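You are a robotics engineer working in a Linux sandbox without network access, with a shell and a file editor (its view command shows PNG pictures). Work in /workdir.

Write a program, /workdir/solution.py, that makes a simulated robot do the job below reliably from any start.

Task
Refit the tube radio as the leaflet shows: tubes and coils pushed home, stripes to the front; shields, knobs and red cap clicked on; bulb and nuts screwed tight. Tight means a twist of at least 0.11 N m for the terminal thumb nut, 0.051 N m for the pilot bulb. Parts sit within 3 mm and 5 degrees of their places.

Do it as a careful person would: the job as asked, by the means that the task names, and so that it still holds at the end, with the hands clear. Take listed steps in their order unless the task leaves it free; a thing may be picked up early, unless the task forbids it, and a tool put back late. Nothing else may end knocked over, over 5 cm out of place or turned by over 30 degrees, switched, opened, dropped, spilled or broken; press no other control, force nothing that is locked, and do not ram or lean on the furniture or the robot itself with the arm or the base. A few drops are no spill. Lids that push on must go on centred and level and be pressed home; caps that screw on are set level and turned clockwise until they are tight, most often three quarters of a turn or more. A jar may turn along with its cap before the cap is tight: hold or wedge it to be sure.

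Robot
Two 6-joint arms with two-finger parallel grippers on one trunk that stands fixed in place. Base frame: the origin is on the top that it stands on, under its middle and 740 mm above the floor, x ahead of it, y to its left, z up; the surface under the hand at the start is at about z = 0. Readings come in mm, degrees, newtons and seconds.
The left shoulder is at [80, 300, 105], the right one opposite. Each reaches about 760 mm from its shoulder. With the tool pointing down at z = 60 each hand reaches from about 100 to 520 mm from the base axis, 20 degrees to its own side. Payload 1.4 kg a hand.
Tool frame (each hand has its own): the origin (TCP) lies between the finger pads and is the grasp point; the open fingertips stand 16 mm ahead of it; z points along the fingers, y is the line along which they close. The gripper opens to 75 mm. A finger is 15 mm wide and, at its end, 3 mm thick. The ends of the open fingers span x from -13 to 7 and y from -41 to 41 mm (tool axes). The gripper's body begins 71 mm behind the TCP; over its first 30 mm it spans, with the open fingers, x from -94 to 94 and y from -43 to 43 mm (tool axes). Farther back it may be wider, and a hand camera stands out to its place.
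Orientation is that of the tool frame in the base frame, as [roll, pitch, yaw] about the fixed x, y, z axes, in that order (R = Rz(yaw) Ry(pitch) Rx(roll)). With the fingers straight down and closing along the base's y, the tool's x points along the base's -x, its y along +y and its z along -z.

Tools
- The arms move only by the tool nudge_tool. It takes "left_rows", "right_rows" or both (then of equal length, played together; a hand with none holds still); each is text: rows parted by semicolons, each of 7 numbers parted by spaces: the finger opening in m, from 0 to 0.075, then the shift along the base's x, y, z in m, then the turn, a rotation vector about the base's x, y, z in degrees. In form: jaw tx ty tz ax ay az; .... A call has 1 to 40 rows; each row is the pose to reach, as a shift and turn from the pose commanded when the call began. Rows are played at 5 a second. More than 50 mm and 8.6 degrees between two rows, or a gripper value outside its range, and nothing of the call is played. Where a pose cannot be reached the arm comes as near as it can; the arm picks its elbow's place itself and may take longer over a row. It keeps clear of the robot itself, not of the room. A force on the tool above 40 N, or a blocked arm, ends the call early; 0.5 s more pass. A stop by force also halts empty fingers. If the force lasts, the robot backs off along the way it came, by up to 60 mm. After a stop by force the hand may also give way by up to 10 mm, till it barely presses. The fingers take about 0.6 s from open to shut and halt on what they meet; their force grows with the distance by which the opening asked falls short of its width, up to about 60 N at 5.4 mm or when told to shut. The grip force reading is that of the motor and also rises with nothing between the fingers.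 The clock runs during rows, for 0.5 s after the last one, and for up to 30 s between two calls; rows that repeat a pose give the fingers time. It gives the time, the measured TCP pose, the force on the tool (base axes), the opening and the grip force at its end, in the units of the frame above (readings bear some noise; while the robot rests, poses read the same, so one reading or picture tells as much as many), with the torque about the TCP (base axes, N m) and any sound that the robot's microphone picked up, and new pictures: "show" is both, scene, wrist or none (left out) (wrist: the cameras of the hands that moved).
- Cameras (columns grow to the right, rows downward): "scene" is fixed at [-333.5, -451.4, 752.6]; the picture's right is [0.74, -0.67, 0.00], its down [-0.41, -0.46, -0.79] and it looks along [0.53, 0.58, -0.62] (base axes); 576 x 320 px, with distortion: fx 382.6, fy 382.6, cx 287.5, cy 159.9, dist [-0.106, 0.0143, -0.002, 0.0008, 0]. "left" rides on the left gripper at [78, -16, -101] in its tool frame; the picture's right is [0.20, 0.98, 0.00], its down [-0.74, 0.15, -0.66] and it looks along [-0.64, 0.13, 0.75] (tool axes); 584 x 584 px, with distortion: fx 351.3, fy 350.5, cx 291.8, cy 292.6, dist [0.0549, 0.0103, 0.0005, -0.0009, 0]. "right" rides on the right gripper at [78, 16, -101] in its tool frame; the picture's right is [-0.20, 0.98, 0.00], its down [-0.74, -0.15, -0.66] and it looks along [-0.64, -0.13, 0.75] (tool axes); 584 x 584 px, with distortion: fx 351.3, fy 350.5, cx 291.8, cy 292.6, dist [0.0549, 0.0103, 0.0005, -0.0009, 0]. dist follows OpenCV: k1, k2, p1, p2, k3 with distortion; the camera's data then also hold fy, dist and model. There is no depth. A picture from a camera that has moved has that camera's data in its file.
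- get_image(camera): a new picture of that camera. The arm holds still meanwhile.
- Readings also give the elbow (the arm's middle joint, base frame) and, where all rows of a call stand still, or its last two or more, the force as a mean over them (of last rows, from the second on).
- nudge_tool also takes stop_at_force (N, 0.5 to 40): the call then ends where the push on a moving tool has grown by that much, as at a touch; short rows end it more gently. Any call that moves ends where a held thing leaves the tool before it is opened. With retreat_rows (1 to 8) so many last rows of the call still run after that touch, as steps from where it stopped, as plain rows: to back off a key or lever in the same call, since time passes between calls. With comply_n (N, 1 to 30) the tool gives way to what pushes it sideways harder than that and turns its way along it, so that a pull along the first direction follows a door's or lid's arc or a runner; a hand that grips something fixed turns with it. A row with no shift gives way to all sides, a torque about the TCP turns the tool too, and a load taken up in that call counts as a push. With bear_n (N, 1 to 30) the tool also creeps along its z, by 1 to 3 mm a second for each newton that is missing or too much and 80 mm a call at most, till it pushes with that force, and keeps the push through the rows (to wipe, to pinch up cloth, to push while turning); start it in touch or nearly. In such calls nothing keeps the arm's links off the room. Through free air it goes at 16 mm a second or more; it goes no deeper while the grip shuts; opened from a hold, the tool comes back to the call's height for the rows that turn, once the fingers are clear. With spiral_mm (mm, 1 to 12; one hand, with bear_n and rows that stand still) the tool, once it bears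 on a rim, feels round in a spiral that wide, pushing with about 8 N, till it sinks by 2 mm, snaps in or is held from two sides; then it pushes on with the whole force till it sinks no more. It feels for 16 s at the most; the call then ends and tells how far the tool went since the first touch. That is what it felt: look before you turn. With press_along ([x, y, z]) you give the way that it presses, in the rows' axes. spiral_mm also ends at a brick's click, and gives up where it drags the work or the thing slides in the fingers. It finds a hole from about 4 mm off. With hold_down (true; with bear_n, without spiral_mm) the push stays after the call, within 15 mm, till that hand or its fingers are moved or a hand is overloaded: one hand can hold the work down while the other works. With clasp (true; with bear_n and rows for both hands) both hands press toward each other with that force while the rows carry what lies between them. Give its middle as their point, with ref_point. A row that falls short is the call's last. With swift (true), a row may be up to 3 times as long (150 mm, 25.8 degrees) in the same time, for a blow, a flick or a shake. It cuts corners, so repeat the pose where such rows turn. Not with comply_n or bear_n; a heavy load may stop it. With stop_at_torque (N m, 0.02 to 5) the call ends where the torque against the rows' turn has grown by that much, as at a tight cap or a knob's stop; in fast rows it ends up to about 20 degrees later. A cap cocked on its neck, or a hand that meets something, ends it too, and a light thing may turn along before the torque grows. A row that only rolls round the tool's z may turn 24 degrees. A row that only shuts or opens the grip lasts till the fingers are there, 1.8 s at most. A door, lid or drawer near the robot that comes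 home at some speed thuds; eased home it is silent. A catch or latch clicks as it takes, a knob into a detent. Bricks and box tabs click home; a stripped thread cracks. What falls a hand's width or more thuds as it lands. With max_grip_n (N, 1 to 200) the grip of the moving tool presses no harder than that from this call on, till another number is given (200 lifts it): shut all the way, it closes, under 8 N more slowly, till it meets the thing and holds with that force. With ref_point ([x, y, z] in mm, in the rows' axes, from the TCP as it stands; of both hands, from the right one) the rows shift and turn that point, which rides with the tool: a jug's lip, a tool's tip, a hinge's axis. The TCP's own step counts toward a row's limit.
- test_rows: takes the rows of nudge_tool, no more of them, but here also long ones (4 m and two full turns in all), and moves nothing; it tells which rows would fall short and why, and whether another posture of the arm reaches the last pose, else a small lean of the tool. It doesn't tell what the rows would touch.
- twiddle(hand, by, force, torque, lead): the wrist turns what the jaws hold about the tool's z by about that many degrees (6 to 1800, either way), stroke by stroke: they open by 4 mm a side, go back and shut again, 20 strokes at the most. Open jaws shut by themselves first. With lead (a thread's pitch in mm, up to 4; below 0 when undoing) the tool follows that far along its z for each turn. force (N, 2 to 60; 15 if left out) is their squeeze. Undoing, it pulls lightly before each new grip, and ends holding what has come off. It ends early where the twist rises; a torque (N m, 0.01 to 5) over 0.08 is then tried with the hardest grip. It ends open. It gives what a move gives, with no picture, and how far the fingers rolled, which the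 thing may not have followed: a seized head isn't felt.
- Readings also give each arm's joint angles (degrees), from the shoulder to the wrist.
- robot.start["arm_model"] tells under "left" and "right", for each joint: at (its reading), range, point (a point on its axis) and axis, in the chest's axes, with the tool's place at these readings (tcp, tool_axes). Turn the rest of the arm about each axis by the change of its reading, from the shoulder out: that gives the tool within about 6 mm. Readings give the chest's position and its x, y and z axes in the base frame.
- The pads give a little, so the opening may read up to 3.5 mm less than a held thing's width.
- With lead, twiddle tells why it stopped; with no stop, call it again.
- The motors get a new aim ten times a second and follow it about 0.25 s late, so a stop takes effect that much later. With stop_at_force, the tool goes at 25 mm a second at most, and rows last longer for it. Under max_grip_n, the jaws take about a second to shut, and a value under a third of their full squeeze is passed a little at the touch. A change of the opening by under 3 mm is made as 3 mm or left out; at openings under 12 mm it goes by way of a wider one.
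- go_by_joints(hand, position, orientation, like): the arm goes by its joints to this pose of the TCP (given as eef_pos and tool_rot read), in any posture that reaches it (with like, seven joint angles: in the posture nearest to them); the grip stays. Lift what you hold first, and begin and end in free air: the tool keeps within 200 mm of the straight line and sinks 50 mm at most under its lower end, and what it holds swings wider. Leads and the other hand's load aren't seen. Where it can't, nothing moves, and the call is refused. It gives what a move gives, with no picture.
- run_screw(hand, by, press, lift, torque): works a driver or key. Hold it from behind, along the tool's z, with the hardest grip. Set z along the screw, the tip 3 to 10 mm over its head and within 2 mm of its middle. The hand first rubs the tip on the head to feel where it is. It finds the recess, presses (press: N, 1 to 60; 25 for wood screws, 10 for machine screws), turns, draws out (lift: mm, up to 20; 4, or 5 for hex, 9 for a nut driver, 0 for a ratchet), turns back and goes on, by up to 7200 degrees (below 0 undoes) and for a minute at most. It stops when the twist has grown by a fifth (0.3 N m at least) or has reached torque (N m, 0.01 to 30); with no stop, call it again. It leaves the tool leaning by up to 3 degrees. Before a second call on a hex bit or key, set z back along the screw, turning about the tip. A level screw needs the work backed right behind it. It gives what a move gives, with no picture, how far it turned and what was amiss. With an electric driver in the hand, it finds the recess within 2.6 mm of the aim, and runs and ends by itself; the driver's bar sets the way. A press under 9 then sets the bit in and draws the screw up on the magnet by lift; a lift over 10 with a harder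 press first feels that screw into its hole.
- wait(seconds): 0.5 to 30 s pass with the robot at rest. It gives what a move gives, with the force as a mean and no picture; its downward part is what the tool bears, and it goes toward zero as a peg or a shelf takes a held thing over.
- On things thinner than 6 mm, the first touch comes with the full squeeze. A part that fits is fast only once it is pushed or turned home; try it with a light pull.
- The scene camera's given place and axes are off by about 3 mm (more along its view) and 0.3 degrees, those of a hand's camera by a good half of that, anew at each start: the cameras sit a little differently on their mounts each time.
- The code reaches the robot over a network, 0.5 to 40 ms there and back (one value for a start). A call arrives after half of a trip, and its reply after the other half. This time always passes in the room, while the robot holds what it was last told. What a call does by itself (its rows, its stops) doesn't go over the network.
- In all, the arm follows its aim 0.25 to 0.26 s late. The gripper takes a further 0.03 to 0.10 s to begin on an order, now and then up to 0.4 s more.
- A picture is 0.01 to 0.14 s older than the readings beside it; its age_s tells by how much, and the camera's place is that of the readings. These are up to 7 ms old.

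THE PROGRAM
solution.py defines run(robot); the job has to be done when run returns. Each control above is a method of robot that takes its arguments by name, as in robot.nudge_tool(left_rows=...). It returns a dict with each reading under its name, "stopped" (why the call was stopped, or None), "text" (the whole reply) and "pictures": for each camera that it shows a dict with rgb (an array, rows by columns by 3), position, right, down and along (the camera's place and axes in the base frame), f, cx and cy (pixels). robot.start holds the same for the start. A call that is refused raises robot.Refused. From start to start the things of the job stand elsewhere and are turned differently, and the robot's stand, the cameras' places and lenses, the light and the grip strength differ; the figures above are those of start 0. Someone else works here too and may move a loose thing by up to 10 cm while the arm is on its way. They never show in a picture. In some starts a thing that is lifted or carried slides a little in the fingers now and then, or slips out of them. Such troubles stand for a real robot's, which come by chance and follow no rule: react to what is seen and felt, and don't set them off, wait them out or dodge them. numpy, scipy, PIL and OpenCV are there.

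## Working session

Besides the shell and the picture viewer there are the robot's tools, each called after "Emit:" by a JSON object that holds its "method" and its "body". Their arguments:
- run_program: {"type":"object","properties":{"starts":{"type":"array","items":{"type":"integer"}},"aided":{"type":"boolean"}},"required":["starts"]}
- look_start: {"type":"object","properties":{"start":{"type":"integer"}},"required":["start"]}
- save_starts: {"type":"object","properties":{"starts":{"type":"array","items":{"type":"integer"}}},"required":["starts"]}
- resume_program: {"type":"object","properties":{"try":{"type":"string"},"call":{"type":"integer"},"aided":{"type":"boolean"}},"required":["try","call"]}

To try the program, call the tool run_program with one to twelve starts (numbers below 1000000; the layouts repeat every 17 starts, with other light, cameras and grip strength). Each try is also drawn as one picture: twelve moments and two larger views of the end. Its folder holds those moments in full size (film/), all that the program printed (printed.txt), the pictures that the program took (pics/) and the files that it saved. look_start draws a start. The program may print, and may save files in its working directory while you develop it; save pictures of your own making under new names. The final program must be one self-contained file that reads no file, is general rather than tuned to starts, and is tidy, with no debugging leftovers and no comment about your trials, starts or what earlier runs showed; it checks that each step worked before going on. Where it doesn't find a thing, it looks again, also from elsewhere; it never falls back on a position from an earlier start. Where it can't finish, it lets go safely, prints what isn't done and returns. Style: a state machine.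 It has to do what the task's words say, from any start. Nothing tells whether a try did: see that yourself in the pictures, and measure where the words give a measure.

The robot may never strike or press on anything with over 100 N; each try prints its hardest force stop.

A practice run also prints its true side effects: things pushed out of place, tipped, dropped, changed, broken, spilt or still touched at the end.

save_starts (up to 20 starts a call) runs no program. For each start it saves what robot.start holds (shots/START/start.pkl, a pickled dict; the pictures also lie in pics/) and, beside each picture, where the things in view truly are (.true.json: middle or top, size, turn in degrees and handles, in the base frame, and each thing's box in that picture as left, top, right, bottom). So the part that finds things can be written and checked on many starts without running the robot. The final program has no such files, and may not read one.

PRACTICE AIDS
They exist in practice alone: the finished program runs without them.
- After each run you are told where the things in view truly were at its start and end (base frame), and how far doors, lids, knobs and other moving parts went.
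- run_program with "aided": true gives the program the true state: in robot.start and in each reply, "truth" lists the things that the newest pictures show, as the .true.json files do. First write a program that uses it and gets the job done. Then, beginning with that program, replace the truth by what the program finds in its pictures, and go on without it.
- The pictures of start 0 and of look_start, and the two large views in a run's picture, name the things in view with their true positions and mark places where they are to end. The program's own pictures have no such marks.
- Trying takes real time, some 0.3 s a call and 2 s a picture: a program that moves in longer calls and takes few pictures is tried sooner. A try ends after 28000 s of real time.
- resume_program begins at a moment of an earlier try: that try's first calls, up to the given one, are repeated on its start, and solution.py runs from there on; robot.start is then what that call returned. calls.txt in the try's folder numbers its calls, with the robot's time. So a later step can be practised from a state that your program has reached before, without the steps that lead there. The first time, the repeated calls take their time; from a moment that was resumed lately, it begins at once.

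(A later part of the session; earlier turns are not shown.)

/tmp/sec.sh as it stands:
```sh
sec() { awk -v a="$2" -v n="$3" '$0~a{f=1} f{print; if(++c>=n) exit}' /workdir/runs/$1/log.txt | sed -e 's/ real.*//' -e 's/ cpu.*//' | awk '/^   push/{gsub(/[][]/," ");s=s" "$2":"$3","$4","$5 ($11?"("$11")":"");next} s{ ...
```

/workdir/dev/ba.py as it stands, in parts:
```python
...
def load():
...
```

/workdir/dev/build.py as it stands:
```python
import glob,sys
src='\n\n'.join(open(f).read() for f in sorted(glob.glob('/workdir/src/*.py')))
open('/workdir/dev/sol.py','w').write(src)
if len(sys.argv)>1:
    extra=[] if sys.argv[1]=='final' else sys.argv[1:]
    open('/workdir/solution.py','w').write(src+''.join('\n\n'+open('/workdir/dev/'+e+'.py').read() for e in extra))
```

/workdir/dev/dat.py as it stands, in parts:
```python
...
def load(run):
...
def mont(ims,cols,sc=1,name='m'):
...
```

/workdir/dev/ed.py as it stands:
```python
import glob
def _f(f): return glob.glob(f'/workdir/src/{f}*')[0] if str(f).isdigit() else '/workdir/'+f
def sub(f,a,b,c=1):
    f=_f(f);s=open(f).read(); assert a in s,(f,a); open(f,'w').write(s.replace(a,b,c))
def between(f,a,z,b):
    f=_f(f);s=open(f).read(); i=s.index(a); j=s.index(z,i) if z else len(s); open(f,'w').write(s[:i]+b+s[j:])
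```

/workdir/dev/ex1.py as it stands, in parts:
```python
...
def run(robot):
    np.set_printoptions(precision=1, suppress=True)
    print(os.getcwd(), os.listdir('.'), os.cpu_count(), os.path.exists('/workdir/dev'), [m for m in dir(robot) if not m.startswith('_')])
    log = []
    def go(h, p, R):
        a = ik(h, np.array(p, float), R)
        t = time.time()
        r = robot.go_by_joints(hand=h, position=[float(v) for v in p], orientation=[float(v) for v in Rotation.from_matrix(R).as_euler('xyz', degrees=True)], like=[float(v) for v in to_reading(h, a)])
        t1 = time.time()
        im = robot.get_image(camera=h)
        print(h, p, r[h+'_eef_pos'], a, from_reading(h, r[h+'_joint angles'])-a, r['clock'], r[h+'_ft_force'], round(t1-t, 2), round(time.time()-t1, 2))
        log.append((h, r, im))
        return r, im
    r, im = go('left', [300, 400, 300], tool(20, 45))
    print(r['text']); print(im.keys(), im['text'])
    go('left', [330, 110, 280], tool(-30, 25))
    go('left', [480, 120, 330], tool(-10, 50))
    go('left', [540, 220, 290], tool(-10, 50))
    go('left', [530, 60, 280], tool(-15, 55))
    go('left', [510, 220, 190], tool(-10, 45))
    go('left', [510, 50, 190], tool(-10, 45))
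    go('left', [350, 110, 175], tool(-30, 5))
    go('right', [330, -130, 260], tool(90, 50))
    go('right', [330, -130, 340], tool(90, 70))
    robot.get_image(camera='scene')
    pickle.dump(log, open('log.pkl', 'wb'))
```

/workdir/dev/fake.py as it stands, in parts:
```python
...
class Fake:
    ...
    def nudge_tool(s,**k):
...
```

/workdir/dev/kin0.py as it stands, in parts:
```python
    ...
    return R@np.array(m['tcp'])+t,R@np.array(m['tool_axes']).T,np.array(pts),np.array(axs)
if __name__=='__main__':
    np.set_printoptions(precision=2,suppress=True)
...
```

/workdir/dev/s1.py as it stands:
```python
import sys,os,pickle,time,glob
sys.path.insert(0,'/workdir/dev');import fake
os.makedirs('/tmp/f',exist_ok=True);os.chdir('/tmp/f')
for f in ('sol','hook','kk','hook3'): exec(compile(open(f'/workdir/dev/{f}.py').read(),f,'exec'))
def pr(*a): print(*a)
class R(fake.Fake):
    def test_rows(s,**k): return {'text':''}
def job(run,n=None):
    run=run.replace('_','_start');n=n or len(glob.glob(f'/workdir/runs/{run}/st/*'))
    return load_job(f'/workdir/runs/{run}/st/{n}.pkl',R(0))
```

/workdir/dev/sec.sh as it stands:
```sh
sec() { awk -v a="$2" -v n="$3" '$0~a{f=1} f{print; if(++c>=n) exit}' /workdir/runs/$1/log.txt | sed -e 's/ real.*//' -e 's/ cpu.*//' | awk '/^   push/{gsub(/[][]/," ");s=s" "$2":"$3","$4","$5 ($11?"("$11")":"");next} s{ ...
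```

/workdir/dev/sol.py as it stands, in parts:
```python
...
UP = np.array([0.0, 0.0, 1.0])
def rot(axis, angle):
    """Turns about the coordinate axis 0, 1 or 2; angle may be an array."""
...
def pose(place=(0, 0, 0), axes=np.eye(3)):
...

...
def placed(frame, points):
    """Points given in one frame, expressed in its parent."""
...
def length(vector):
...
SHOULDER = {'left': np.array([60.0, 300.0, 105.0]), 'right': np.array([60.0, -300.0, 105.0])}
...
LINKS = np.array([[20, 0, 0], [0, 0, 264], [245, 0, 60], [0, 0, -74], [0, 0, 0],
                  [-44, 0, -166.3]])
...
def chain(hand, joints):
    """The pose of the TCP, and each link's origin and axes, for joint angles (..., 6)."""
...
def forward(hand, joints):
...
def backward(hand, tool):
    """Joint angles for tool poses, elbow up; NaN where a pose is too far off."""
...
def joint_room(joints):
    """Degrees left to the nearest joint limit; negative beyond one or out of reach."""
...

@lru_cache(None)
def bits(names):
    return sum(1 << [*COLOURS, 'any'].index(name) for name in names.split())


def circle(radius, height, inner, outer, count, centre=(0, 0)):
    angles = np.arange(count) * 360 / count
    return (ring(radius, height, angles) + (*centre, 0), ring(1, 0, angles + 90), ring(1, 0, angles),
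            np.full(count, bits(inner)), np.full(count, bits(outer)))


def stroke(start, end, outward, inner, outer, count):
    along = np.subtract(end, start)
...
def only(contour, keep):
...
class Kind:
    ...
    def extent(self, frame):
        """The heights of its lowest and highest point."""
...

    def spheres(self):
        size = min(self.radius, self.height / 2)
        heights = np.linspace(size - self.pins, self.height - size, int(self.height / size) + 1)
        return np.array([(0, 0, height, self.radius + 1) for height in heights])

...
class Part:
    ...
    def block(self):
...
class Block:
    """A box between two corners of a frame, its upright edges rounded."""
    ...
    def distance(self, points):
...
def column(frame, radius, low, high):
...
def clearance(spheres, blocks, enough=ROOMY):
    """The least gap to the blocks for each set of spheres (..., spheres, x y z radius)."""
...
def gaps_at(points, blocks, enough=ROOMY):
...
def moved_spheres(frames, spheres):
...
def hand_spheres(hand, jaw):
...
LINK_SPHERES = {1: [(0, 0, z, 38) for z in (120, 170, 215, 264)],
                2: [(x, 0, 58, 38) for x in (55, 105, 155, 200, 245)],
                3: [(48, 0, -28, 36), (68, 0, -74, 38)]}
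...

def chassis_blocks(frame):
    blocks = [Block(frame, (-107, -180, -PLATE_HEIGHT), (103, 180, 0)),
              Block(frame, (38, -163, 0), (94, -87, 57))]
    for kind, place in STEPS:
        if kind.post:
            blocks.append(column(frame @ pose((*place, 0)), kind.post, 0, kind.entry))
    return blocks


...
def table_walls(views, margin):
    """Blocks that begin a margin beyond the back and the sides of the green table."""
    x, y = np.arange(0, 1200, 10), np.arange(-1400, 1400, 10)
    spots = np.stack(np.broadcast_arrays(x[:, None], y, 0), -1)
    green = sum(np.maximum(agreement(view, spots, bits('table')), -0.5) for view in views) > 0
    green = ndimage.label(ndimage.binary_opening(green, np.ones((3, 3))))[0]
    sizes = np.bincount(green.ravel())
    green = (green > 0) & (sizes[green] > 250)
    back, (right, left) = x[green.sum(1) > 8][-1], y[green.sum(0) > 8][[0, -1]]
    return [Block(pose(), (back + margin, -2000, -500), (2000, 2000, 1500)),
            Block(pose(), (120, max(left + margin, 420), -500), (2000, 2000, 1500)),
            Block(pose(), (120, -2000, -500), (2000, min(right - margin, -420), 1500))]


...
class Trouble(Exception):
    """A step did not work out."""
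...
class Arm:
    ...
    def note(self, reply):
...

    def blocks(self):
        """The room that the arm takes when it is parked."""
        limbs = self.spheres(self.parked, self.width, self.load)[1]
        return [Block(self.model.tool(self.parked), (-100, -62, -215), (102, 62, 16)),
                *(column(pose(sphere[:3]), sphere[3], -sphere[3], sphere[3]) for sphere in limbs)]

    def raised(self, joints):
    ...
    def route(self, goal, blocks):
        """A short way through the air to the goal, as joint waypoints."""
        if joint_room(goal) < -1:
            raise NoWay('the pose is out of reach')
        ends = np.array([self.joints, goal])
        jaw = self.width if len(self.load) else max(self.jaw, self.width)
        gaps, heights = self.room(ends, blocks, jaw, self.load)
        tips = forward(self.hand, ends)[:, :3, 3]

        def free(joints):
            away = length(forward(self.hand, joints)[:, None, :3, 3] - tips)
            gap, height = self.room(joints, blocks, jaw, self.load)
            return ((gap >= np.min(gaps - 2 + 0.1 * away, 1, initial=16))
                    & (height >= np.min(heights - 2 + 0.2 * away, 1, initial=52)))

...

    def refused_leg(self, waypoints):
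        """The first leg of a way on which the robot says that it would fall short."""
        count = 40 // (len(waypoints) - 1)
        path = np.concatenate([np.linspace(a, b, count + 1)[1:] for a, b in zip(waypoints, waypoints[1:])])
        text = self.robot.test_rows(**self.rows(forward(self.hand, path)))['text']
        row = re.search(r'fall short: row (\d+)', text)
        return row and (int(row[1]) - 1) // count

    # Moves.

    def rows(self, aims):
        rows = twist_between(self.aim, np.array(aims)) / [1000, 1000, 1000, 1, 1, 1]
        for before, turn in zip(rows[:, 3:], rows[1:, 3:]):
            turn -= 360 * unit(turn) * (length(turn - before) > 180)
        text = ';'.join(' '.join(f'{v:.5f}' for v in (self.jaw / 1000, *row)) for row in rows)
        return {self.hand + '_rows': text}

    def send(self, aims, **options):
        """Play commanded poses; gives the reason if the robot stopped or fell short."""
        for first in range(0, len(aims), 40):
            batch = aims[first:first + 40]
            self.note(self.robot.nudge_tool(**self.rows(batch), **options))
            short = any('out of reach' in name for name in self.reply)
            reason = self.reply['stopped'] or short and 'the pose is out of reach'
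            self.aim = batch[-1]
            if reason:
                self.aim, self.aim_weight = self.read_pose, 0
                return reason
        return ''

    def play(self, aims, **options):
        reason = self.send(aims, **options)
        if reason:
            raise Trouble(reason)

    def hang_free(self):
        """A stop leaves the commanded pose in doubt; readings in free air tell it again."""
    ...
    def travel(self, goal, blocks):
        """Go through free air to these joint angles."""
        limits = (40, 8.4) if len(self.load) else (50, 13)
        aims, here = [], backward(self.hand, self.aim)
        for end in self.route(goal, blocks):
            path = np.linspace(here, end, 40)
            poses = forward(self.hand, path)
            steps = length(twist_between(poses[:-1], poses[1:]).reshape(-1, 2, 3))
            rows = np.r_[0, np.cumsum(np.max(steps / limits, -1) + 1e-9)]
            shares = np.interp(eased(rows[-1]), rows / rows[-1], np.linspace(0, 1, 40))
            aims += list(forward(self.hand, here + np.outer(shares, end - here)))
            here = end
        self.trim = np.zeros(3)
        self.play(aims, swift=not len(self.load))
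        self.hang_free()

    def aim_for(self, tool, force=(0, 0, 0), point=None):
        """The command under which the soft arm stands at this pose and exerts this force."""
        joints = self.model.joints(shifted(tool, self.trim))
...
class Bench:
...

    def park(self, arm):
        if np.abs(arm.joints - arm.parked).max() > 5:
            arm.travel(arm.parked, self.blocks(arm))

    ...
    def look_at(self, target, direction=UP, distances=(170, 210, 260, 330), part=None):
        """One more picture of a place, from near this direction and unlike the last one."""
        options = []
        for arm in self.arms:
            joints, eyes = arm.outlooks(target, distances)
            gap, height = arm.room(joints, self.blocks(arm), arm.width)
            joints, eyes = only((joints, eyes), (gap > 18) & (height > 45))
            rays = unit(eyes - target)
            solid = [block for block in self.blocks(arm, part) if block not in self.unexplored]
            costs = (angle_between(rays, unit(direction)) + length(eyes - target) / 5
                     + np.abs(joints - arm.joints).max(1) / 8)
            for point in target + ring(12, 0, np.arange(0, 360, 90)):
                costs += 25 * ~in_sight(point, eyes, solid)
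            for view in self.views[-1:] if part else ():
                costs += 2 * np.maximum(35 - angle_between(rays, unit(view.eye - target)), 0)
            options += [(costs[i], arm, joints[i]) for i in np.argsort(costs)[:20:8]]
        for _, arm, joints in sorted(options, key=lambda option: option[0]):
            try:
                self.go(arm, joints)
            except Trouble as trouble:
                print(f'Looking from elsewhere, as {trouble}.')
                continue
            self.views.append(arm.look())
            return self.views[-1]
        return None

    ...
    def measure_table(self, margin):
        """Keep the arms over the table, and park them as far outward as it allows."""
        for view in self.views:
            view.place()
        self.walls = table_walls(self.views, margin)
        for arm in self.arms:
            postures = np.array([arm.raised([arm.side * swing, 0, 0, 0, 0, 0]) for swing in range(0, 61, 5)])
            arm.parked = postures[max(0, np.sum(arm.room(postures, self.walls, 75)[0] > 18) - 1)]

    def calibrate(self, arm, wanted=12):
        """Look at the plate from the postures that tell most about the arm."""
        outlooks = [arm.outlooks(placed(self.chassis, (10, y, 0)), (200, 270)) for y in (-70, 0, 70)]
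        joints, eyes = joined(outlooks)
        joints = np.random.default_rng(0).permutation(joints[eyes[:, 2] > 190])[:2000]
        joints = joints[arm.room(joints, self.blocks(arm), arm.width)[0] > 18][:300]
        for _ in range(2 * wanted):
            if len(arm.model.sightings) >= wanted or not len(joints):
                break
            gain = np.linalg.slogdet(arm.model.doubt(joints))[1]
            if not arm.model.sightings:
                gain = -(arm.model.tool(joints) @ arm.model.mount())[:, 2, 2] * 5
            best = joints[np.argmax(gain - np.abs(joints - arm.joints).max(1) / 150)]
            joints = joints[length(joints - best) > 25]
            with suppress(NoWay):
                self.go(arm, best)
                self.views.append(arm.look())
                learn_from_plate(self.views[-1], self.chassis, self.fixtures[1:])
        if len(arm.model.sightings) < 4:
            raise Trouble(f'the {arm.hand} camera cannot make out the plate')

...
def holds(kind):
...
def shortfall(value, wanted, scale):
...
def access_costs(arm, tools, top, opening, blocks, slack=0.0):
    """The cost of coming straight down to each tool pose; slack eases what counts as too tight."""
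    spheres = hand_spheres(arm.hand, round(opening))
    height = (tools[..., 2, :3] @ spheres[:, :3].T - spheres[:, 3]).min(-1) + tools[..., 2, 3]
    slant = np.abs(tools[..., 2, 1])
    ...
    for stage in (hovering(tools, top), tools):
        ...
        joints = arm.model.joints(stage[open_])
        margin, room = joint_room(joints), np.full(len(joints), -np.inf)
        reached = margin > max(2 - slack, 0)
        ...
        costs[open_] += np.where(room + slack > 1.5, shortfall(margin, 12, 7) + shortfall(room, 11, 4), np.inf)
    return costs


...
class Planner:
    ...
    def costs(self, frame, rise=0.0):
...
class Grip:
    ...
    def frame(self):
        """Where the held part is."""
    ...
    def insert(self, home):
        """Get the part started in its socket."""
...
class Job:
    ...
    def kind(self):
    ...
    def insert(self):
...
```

```bash
cd /workdir/dev; cp -r ../src /workdir/dev/src_024; cat > /tmp/e.py <<'E'
import sys; sys.path.insert(0,'/workdir/dev')
from ed import *
# --- keep-out
sub(35,'''def chassis_blocks(frame):''','''@lru_cache(None)
def keep_out(hand):
    """Roughly where the robot will not take a hand, going by its own readings."""
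    blocks = [column(pose(), 60, 0, 92), column(pose((0, 0, 90), rot(1, -21)), 38, 0, 600)]
    for name, shoulder in SHOULDER.items():
        foot, more = pose(shoulder * (1, 1, 0)), 20 * (name != hand)
        half = np.array([39, 116, 59]) + more
        blocks += [column(foot, 54 + more, 0, 105 + 2 * more), Block(foot, -half, half)]
    return blocks


def chassis_blocks(frame):''')
sub(42,'''            Block(pose(), (120, -2000, -500), (2000, min(right - margin, -420), 1500))]''',
'''            Block(pose(), (120, -2000, -500), (2000, min(right - margin, -420), 1500)),
            Block(pose(), (-2000, -2000, -500), (-60, 2000, 200))]''')
sub(42,'a margin beyond the back and the sides of the green table."""','a margin beyond the green table, and one behind the robot."""')
between(60,'    def spheres(self','    def blocks(self)','''    def spheres(self, joints, hand):
        tool, links = self.model.links(joints)
        limbs = [moved_spheres(links[i], spheres) for i, spheres in LINK_SPHERES.items()]
        return np.concatenate([moved_spheres(tool, hand), *limbs], -2)

    def leeway(self, joints, hand):
        """About how much nearer to itself the robot would let the hand come."""
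        tool, origins, frames = chain(self.hand, joints)
        spheres = moved_spheres(tool, hand)
        local = (spheres[..., :3] - origins[1][..., None, :]) @ frames[1]
        share = np.clip(local[..., 2:] / LINKS[1, 2], 0, 1)
        upper = length(local - share * LINKS[1] - (1 - share) * (17, 0, 0))
        upper -= hand[:, 3] + np.where(hand[:, 0] > 60, 32, 45)
        return np.minimum(clearance(spheres, keep_out(self.hand)), upper.min(-1))

    def room(self, joints, blocks, jaw, load=np.zeros((0, 4))):
        """Clearance from the blocks, leeway toward the robot, and height over the table."""
        hand = hand_spheres(self.hand, round(jaw))
        spheres = self.spheres(joints, np.r_[hand, load])
        height = (spheres[..., 2] - spheres[..., 3]).min(-1)
        return np.stack([clearance(spheres, blocks), self.leeway(joints, hand), height], -1)

''')
sub(60,"self.spheres(self.parked, self.width, self.load)[1]","self.spheres(self.parked, self.load)")
sub(60,"gaps, heights = self.room(ends, blocks, jaw, self.load)","rooms = self.room(ends, blocks, jaw, self.load) - (2, 6, 2)")
between(60,"            gap, height = self.room(joints, blocks, jaw, self.load)","        @lru_cache",'''            wanted = np.min(rooms + away[..., None] * (0.1, 0.1, 0.2), 1)
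            return np.all(self.room(joints, blocks, jaw, self.load) >= np.minimum(wanted, (16, 12, 52)), -1)

''')
between(60,"    def refused_leg","    # Moves.",'''    def refused_leg(self, waypoints):
        """The first leg of a way on which the robot says that it would fall short."""
        count = 40 // (len(waypoints) - 1)
        path = np.concatenate([np.linspace(a, b, count + 1)[1:] for a, b in zip(waypoints, waypoints[1:])])
        short = self.falls_short(forward(self.hand, path)) & (np.abs(path - self.joints).max(1) > 3)
        return np.argmax(short) // count if short.any() else None

    def falls_short(self, aims):
        """Which of these commanded poses the robot says it would not reach."""
        text = self.robot.test_rows(**self.rows(aims))['text']
        rows = ''.join(re.findall(r'fall short: row ([\\d, ]+)', text))
        return np.isin(np.arange(len(aims)) + 1, [int(row) for row in re.findall(r'\\d+', rows)])

    def would_refuse(self, aims):
        """The same for commanded poses that the arm would come to through the air."""
        first = backward(self.hand, aims[0])
        way = [self.joints, self.raised(self.joints), self.raised(first), first]
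        path = np.concatenate([np.linspace(a, b, 5)[1:] for a, b in zip(way, way[1:])])
        return self.falls_short([*forward(self.hand, path), *aims])[len(path):]

''')
between(60,"    def send(self","    def play(self",'''    def send(self, aims, **options):
        """Play commanded poses as far as they are in reach; gives the reason if the robot stopped."""
        for first in range(0, len(aims), 40):
            batch = aims[first:first + 40]
            reached = len(np.trim_zeros(~self.falls_short(batch), 'b'))
            played = batch[:reached] or [self.aim]
            self.note(self.robot.nudge_tool(**self.rows(played), **options))
            self.aim = played[-1]
            if self.reply['stopped']:
                self.aim, self.aim_weight = self.read_pose, 0
                return self.reply['stopped']
            if reached < len(batch):
                break
        return ''

''')
sub(60,'''        self.play(aims, swift=not len(self.load))
        self.hang_free()
''','''        self.play(aims, swift=not len(self.load))
        self.hang_free()
        if length((self.aim - aims[-1])[:3, 3]) > 25:
            raise Trouble('the arm fell short of its goal')
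''')
sub(65,'''            gap, height = arm.room(joints, self.blocks(arm), arm.width)
            joints, eyes = only((joints, eyes), (gap > 18) & (height > 45))
''','''            joints, eyes = only((joints, eyes), self.in_the_open(arm, joints))
''')
sub(65,'''    def park(self, arm):''','''    def in_the_open(self, arm, joints):
        return np.all(arm.room(joints, self.blocks(arm), arm.width) > (18, 14, 45), -1)

    def park(self, arm):''')
sub(65,"arm.room(postures, self.walls, 75)[0] > 18","arm.room(postures, self.walls, 75)[:, 0] > 18")
sub(65,"joints[arm.room(joints, self.blocks(arm), arm.width)[0] > 18][:300]","joints[self.in_the_open(arm, joints)][:300]")
E
python /tmp/e.py; python - <<'E'
import pickle,re,collections
D=pickle.load(open('/workdir/runs/025_start55/self.pkl','rb'))+pickle.load(open('/workdir/runs/025_start57/self.pkl','rb'))
c=collections.Counter(re.sub(r'row [\d, ]+','R',re.sub(r'short by.*','',d[3])) for d in D);print(c)
print(collections.Counter(d[3].count('fall short') for d in D))
E
grep -n "arm.room\|\.room(" ../src/*
```

```text
Counter({'every row is in reach': 7802, "left hand would fall short: R(R: the arm would meet the robot's body; ": 1975, "right hand would fall short: R(R: the arm would meet the robot's body; ": 1889, 'right hand would fall short: R(R: the arm would meet the other arm; ': 351, 'left hand would fall short: R(R: the arm would meet the other arm; ': 343})
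Counter({0: 7802, 1: 4558})
../src/60_arm.py:98:        rooms = self.room(ends, blocks, jaw, self.load) - (2, 6, 2)
../src/60_arm.py:104:            return np.all(self.room(joints, blocks, jaw, self.load) >= np.minimum(wanted, (16, 12, 52)), -1)
../src/65_bench.py:31:        return np.all(arm.room(joints, self.blocks(arm), arm.width) > (18, 14, 45), -1)
../src/65_bench.py:97:            arm.parked = postures[max(0, np.sum(arm.room(postures, self.walls, 75)[:, 0] > 18) - 1)]
../src/70_planning.py:36:        room[reached] = arm.room(joints[reached], blocks, opening)[0]
../src/80_handling.py:224:        free[free] = self.arm.room(joints[free], blocks, self.kind.opening)[0] > 3
```

```bash
cd /workdir/dev; cat > /tmp/e.py <<'E'
import sys; sys.path.insert(0,'/workdir/dev')
from ed import *
sub(60,"np.linspace(a, b, 5)[1:] for a, b in zip(way","np.linspace(a, b, 10)[1:] for a, b in zip(way")
between(70,"        margin, room = joint_room","    return costs\n",'''        margin, room = joint_room(joints), np.full((len(joints), 3), -np.inf)
        reached = margin > max(2 - slack, 0)
        room[reached] = arm.room(joints[reached], blocks, opening)
        gap, leeway, _ = room.T
        unease = shortfall(margin, 12, 7) + shortfall(gap, 11, 4) + shortfall(leeway, 20, 7)
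        costs[open_] += np.where((gap + slack > 1.5) & (leeway + slack > -12), unease, np.inf)
''')
sub(80,"self.kind.opening)[0] > 3","self.kind.opening)[:, 0] > 3")
E
python /tmp/e.py; python build.py; cat > tight.py <<'E'
exec(open('/workdir/dev/s1.py').read())
import dat
def top(b,p,R=170,s=1.2):
    c=p.middle;X,Y=np.mgrid[c[0]+R:c[0]-R:-1/s,c[1]+R:c[1]-R:-1/s];im=np.zeros(X.shape+(3,),np.uint8)+np.uint8([60,110,70]);P=np.dstack([X,Y,0*X])
    for z in (200,150,100,70,45,15,2)[::-1]:
        m=gaps_at(P+z*UP,b.blocks(None,p),1.)<0
        if z>20: m=m&~ndimage.binary_erosion(m)
        im[m]=(min(255,110+z),110+z//2,90)
    for z in (10,20,35): im[p.block().distance(P+z*UP)<0]=(255,0,0)
    t=placed(p.frame,p.kind.height*UP);cv2.circle(im,(int((c[1]+R-t[1])*s),int((c[0]+R-t[0])*s)),3,(255,255,255),-1)
    cv2.putText(im,p.kind.name+str(c.round()),(3,12),0,.42,(255,255,255));return im
if __name__=='__main__':
  ims=[]
  for r in sys.argv[1:]:
    j=job(r);b=j.bench;p=j.part;ims.append(top(b,p));k=p.kind
    for sl in (0,1.5,3):
        for a in b.arms:
            c=access_costs(a,p.frame@holds(k),k.extent(p.frame)[1],k.opening-2*sl,b.blocks(a,p),sl)
            if np.isfinite(c).any(): print(r,k.name,sl,a.hand,np.isfinite(c).sum(),np.sort(c.ravel())[[0,5,20]])
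  dat.mont(ims,4,name='tight')
E
export OMP_NUM_THREADS=1 OPENBLAS_NUM_THREADS=1; python tight.py 024_52 024_53 024_55 024_58
```

```text
024_53 large knob 0 left 11 [28.2 37.7  inf]
024_53 large knob 0 right 3 [42.7  inf  inf]
024_53 large knob 1.5 left 25 [26.7 35.4 48.3]
024_53 large knob 1.5 right 17 [33.4 47.4  inf]
024_53 large knob 3 left 43 [25.3 33.7 42. ]
024_53 large knob 3 right 24 [29.4 34.8 49.2]
024_55 tube shield 0 right 3 [24.1  inf  inf]
024_55 tube shield 1.5 right 5 [22.8  inf  inf]
024_55 tube shield 3 right 8 [21.5 27.4  inf]
024_58 red cap 1.5 right 1 [12.2  inf  inf]
024_58 red cap 3 right 2 [11.6  inf  inf]
```

View /workdir/pics/tight.png

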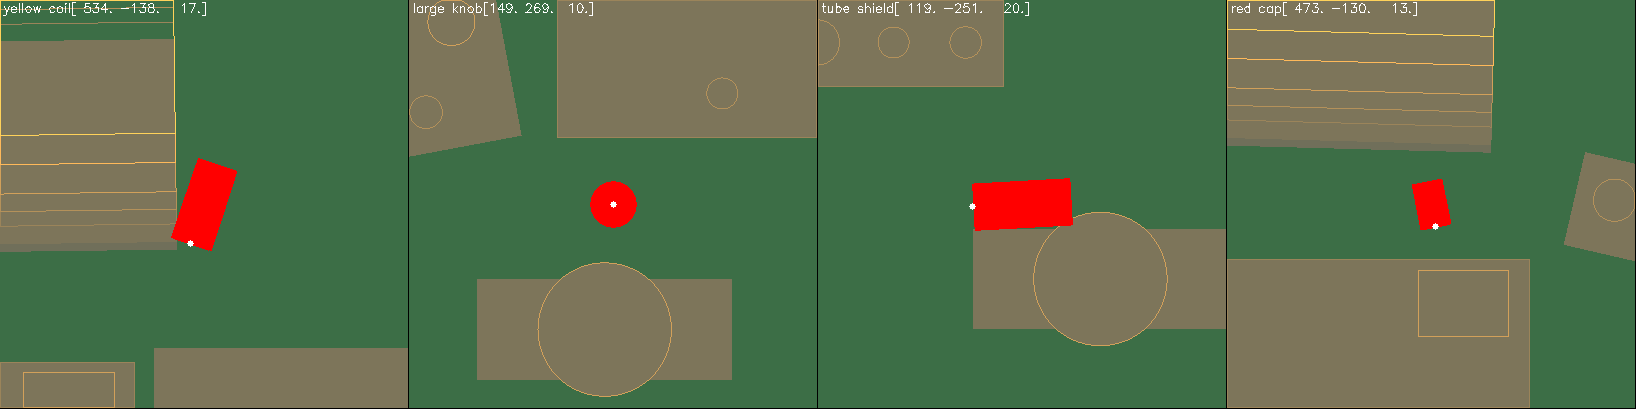

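```bash
cd /workdir/dev; source sec.sh; W=150 sec 024_start55 "MOVE tube shield 1648" 120 | grep -v "^   look" | head -64; grep -h "^MOVE.*False" ../runs/024_start*/log.txt | cut -d' ' -f2,3,5- | sed 's/False.*//' | head -40
```

```text
MOVE tube shield 1648 cost 9.0 right pitch -60 [477.6 -296.6 19.7] -> [120. -100. 0.] False
 PICK  1647.9
  refit 190 [-0.5 3.5 0. 0. 0. 0.2] 0.34 False T[1.1 -4.9 0.3] y96/6 t90/90
  refit 191 [0.2 -1.3 0.2 0. 0. -0.4] 0.37 False T[0.6 -3.6 0.1] y96/5 t90/90
  close [-2.2 -0. -0.4 0.2 -0.3 -0.1] 39.2 trim [-0.7 -1. -2.9]
  meas 192 [-0. 1. 0.2 -0.3 0.3 -0.5] 0.67/81 T[0.2 -3.5 0.7] y13/94 t90/90 
 SET_DOWN  1665.4
  meas 193 [0.1 -0.5 -0.2 0.2 -0.2 0.3] 0.59/73 T[0.3 -0.7 -4.2] y-156/-70 t179/0 
  line [0.5 -0.3 0.1] trim [0. 0. 0.] 1679
 INSPECT  1684.1
  stock -tubshi36![120. -100. 41.] missing ['tube shield']
  insp 195 0.36 None
  stock missing ['tube shield']
 SEARCH  1705.0
  stock missing ['tube shield']
  stock missing ['tube shield']
  stock missing ['tube shield']
  stock missing ['tube shield']
  stock missing ['tube shield']
  stock missing ['tube shield']
  stock missing ['tube shield']
  stock missing ['tube shield']
  stock missing ['tube shield']
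  stock missing ['tube shield']
  stock missing ['tube shield']
  stock missing ['tube shield']
  stock +rectub68 +powtub62 +powtub61 +tubshi40 +tubshi29![700. -236. 20.] -powtub67 -powtub60 -tubshi56 -rectub55 missing []
 CHOOSE s29 1877.6
 INSPECT  1877.6
  stock +tubshi34 -tubshi40 missing []
  insp 234 0.40 (0.34, '[5. -3.1 0.]', '')
 PLAN s30 1887.3
MOVE tube shield 1887 cost 7.9 right pitch 75 [188.7 -377.3 19.7] -> [320. 14. 50.] True
 PICK  1887.3
  refit 235 [-0.1 -3.4 0. 0. -0. -1.1] 0.41 False 
  STOP right the pose is out of reach [-66.2 -24. 57.9 -28.3 12.3 -73.1] [-0.5 0. 1.2]
TROUBLE pick tube shield Trouble('the pose is out of reach')
 RECOVER  1898.4
 CHOOSE s31 1900.6
 INSPECT  1900.6
  stock +tubshi33 -tubshi34 missing []
  insp 237 0.34 (0.33, '[-2.6 1.6 0.]', '')
 PLAN s32 1907.1
MOVE tube shield 1907 cost 8.1 right pitch -60 [185.5 -378.5 19.7] -> [120. -100. 0.] False
 PICK  1907.1
  refit 238 [-1.6 2.1 0. 0. -0. 3.4] 0.39 False 
  refit 239 [0.4 -0.9 0.1 0. -0. -0.1] 0.24 False 
  close [1.1 -0. 0.4 0.1 -0. -0.1] 38.9 trim [-1. 0.1 -0.9]
  meas 240 [-1.1 1.1 -1.5 -0.4 -1.6 -0.7] 0.49/59  
 SET_DOWN  1930.3
  meas 241 [-2.9 -0.9 -10.1 0.3 -10.5 0.8] 0.67/81 T[-0.6 2.4 2.3] y-157/-67 t4/4 SLIP
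  line [0. -9.9 -58.3] trim [-5.6 -10. -5.] 1952
  STOP right stopped in row 6 (right hand): the arm was blocked (forearm on something outside); the commanded pose is now the measured one [126.7 17. 
 INSPECT  1955.6
  stock -tubshi33![120. -100. 41.] missing ['tube shield']
  insp 243 0.33 None
  stock +tubshi45![119. -253. 20.] +tubshi33![120. -103. 41.]^ -tubshi29![700. -236. 20.] missing []
 SEARCH  1978.7
 CHOOSE s33 1978.7
 INSPECT  1978.7
  stock +tubshi68![119. -253. 20.] -tubshi45![119. -253. 20.] missing []
  insp 247 0.45 (0.68, '[-0.4 -0.6 0.]', 'T[0.1 2.2 0.3] y-176/-177 t90/90')
 PLAN s34 1987.8
TROUBLE plan tube shield Trouble('no hand gets at the tube shield')
red cap cost 14.9 right pitch 110 [447.1 -184.4 13.3] -> [196.6 -279.2 13.8] 
tube shield cost 7.6 right pitch -54 [457. -18.7 19.7] -> [240. 0. 0.] 
tube shield cost 7.6 left pitch -60 [144.9 -71.9 19.7] -> [140. 620. 0.] 
yellow coil cost 8.3 right pitch -54 [503.3 -295.6 16.6] -> [80. -120. 14.] 
red cap cost 14.4 left pitch -90 [134.7 -37.5 13.3] -> [138.3 -73.3 13.8] 
tube shield cost 13.2 right pitch 130 [538.2 -439.9 19.7] -> [212.9 199.6 19.7] 
tube shield cost 7.8 right pitch -60 [173.6 -198.5 19.7] -> [140. -620. 0.] 
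tube shield cost 9.0 right pitch -60 [477.6 -296.6 19.7] -> [120. -100. 0.] 
tube shield cost 8.1 right pitch -60 [185.5 -378.5 19.7] -> [120. -100. 0.] 
tube shield cost 18.9 right pitch 90 [118.8 -252.5 19.7] -> [108.6 -646.4 19.7] 
tube shield cost 23.8 right pitch 90 [119.3 -251.1 19.7] -> [108.6 -646.4 19.7] 
tube shield cost 13.5 right pitch -130 [120.4 -102.9 41.] -> [19. -540. 19.7] 
tube shield cost 15.8 left pitch -60 [119.5 -252.1 19.7] -> [120. 80. 0.] 
tube shield cost 20.2 right pitch 110 [119.4 -250.9 19.7] -> [19. -540. 19.7] 
tube shield cost 20.8 left pitch -60 [119.4 -253.1 19.7] -> [120. 80. 0.] 
tube shield cost 25.3 right pitch 110 [119.3 -252.1 19.7] -> [19. -540. 19.7] 
tube shield cost 25.8 left pitch -60 [119.1 -252.2 19.7] -> [120. 80. 0.] 
tube shield cost 30.3 right pitch 110 [119. -251.4 19.7] -> [19. -540. 19.7] 
thumb nut cost 7.6 left pitch -30 [81.1 41.6 7.] -> [160. 40. 0.] 
red cap cost 13.4 right pitch 90 [320.9 -558.6 13.3] -> [278.3 -553.3 13.8] 
tube shield cost 14.3 right pitch 130 [382.7 -758.5 19.7] -> [99. -620. 19.7] 
tube shield cost 7.5 right pitch -60 [130.7 -121.8 19.7] -> [140. -60. 0.] 
```

```bash
cd /workdir/dev; python - <<'E'
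import re,glob,collections
R=collections.defaultdict(list);L=collections.defaultdict(list)
for f in sorted(glob.glob('/workdir/runs/024*/log.txt')):
    t=open(f).read()
    for m in re.finditer(r'MOVE (\w+ \w+) \d+ cost \S+ \w+ pitch \S+ \[\S+ \S+ (\S+)\] -> \[\S+ \S+ \S+\] (\w+).*?\n(.*?)(?=^MOVE|^DONE|\Z)',t,re.S|re.M):
        s=re.findall(r'refit \d+ \[.*?\] (\S+)',m[4])
        if s: (R if 'INSERT' not in m[4] and m[3]=='True' and float(m[2])>62.5 else L)[m[1].split()[1]].append(float(s[0]))
for k in R: print('seated',k,sorted(R[k]))
for k in L: print('loose',k,sorted(L[k])[:12])
E
grep -h "^DONE" ../runs/024_start*/log.txt | grep -c False; grep -h "^DONE" ../runs/024_start*/log.txt | grep False; grep -h "does not show under" -B7 ../runs/024_start57/log.txt | cut -c1-150
```

```text
seated bulb [0.04, 0.57, 0.58, 0.59, 0.59, 0.6, 0.6, 0.6, 0.63]
seated cap [0.29, 0.4, 0.42, 0.45, 0.47, 0.49, 0.51]
seated coil [0.52]
seated shield [0.28, 0.3]
loose nut [0.0, 0.51, 0.52, 0.53, 0.54, 0.6, 0.6, 0.62, 0.63, 0.65, 0.65, 0.66]
loose bulb [0.74, 0.74, 0.76, 0.77, 0.8, 0.83, 0.84, 0.84, 0.85, 0.88, 0.89]
loose cap [0.45, 0.54, 0.64, 0.66, 0.66, 0.66, 0.67, 0.67, 0.67, 0.7]
loose knob [0.49, 0.54, 0.55, 0.64, 0.65, 0.65, 0.68, 0.69, 0.73, 0.75, 0.76, 0.76]
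loose coil [0.61, 0.64, 0.65, 0.67, 0.68, 0.7, 0.71, 0.71, 0.71, 0.71, 0.72, 0.72]
loose tube [0.5, 0.52, 0.53, 0.54, 0.55, 0.57, 0.57, 0.57, 0.58, 0.58, 0.59, 0.59]
loose shield [0.23, 0.28, 0.29, 0.32, 0.32, 0.33, 0.33, 0.33, 0.34, 0.35, 0.36, 0.36]
0
   look [134.4 26.4 7.] (71, 'left', '[-49.9 7.5 201.9]')
  stock +thunut32 -thunut63 missing []
  insp 71 0.63 (0.32, '[-0.4 0.9 0.]', 'T[-53. 13.7 0.] y59/-90 t0/0')
 PLAN s4 498.9 real 438 cpu 29
MOVE thumb nut 499 cost 0.1 right pitch 0 [134. 27.3 7.] -> [266. -110. 56.] True cpu 0.1
 PICK  498.9 real 438 cpu 29
  refit 72 [-0.2 -0.3 0. 0. 0. 0.] 0.00 False T[-52.8 14. 0.] y59/-90 t0/0
TROUBLE pick thumb nut Trouble('the thumb nut does not show under the hand')
```

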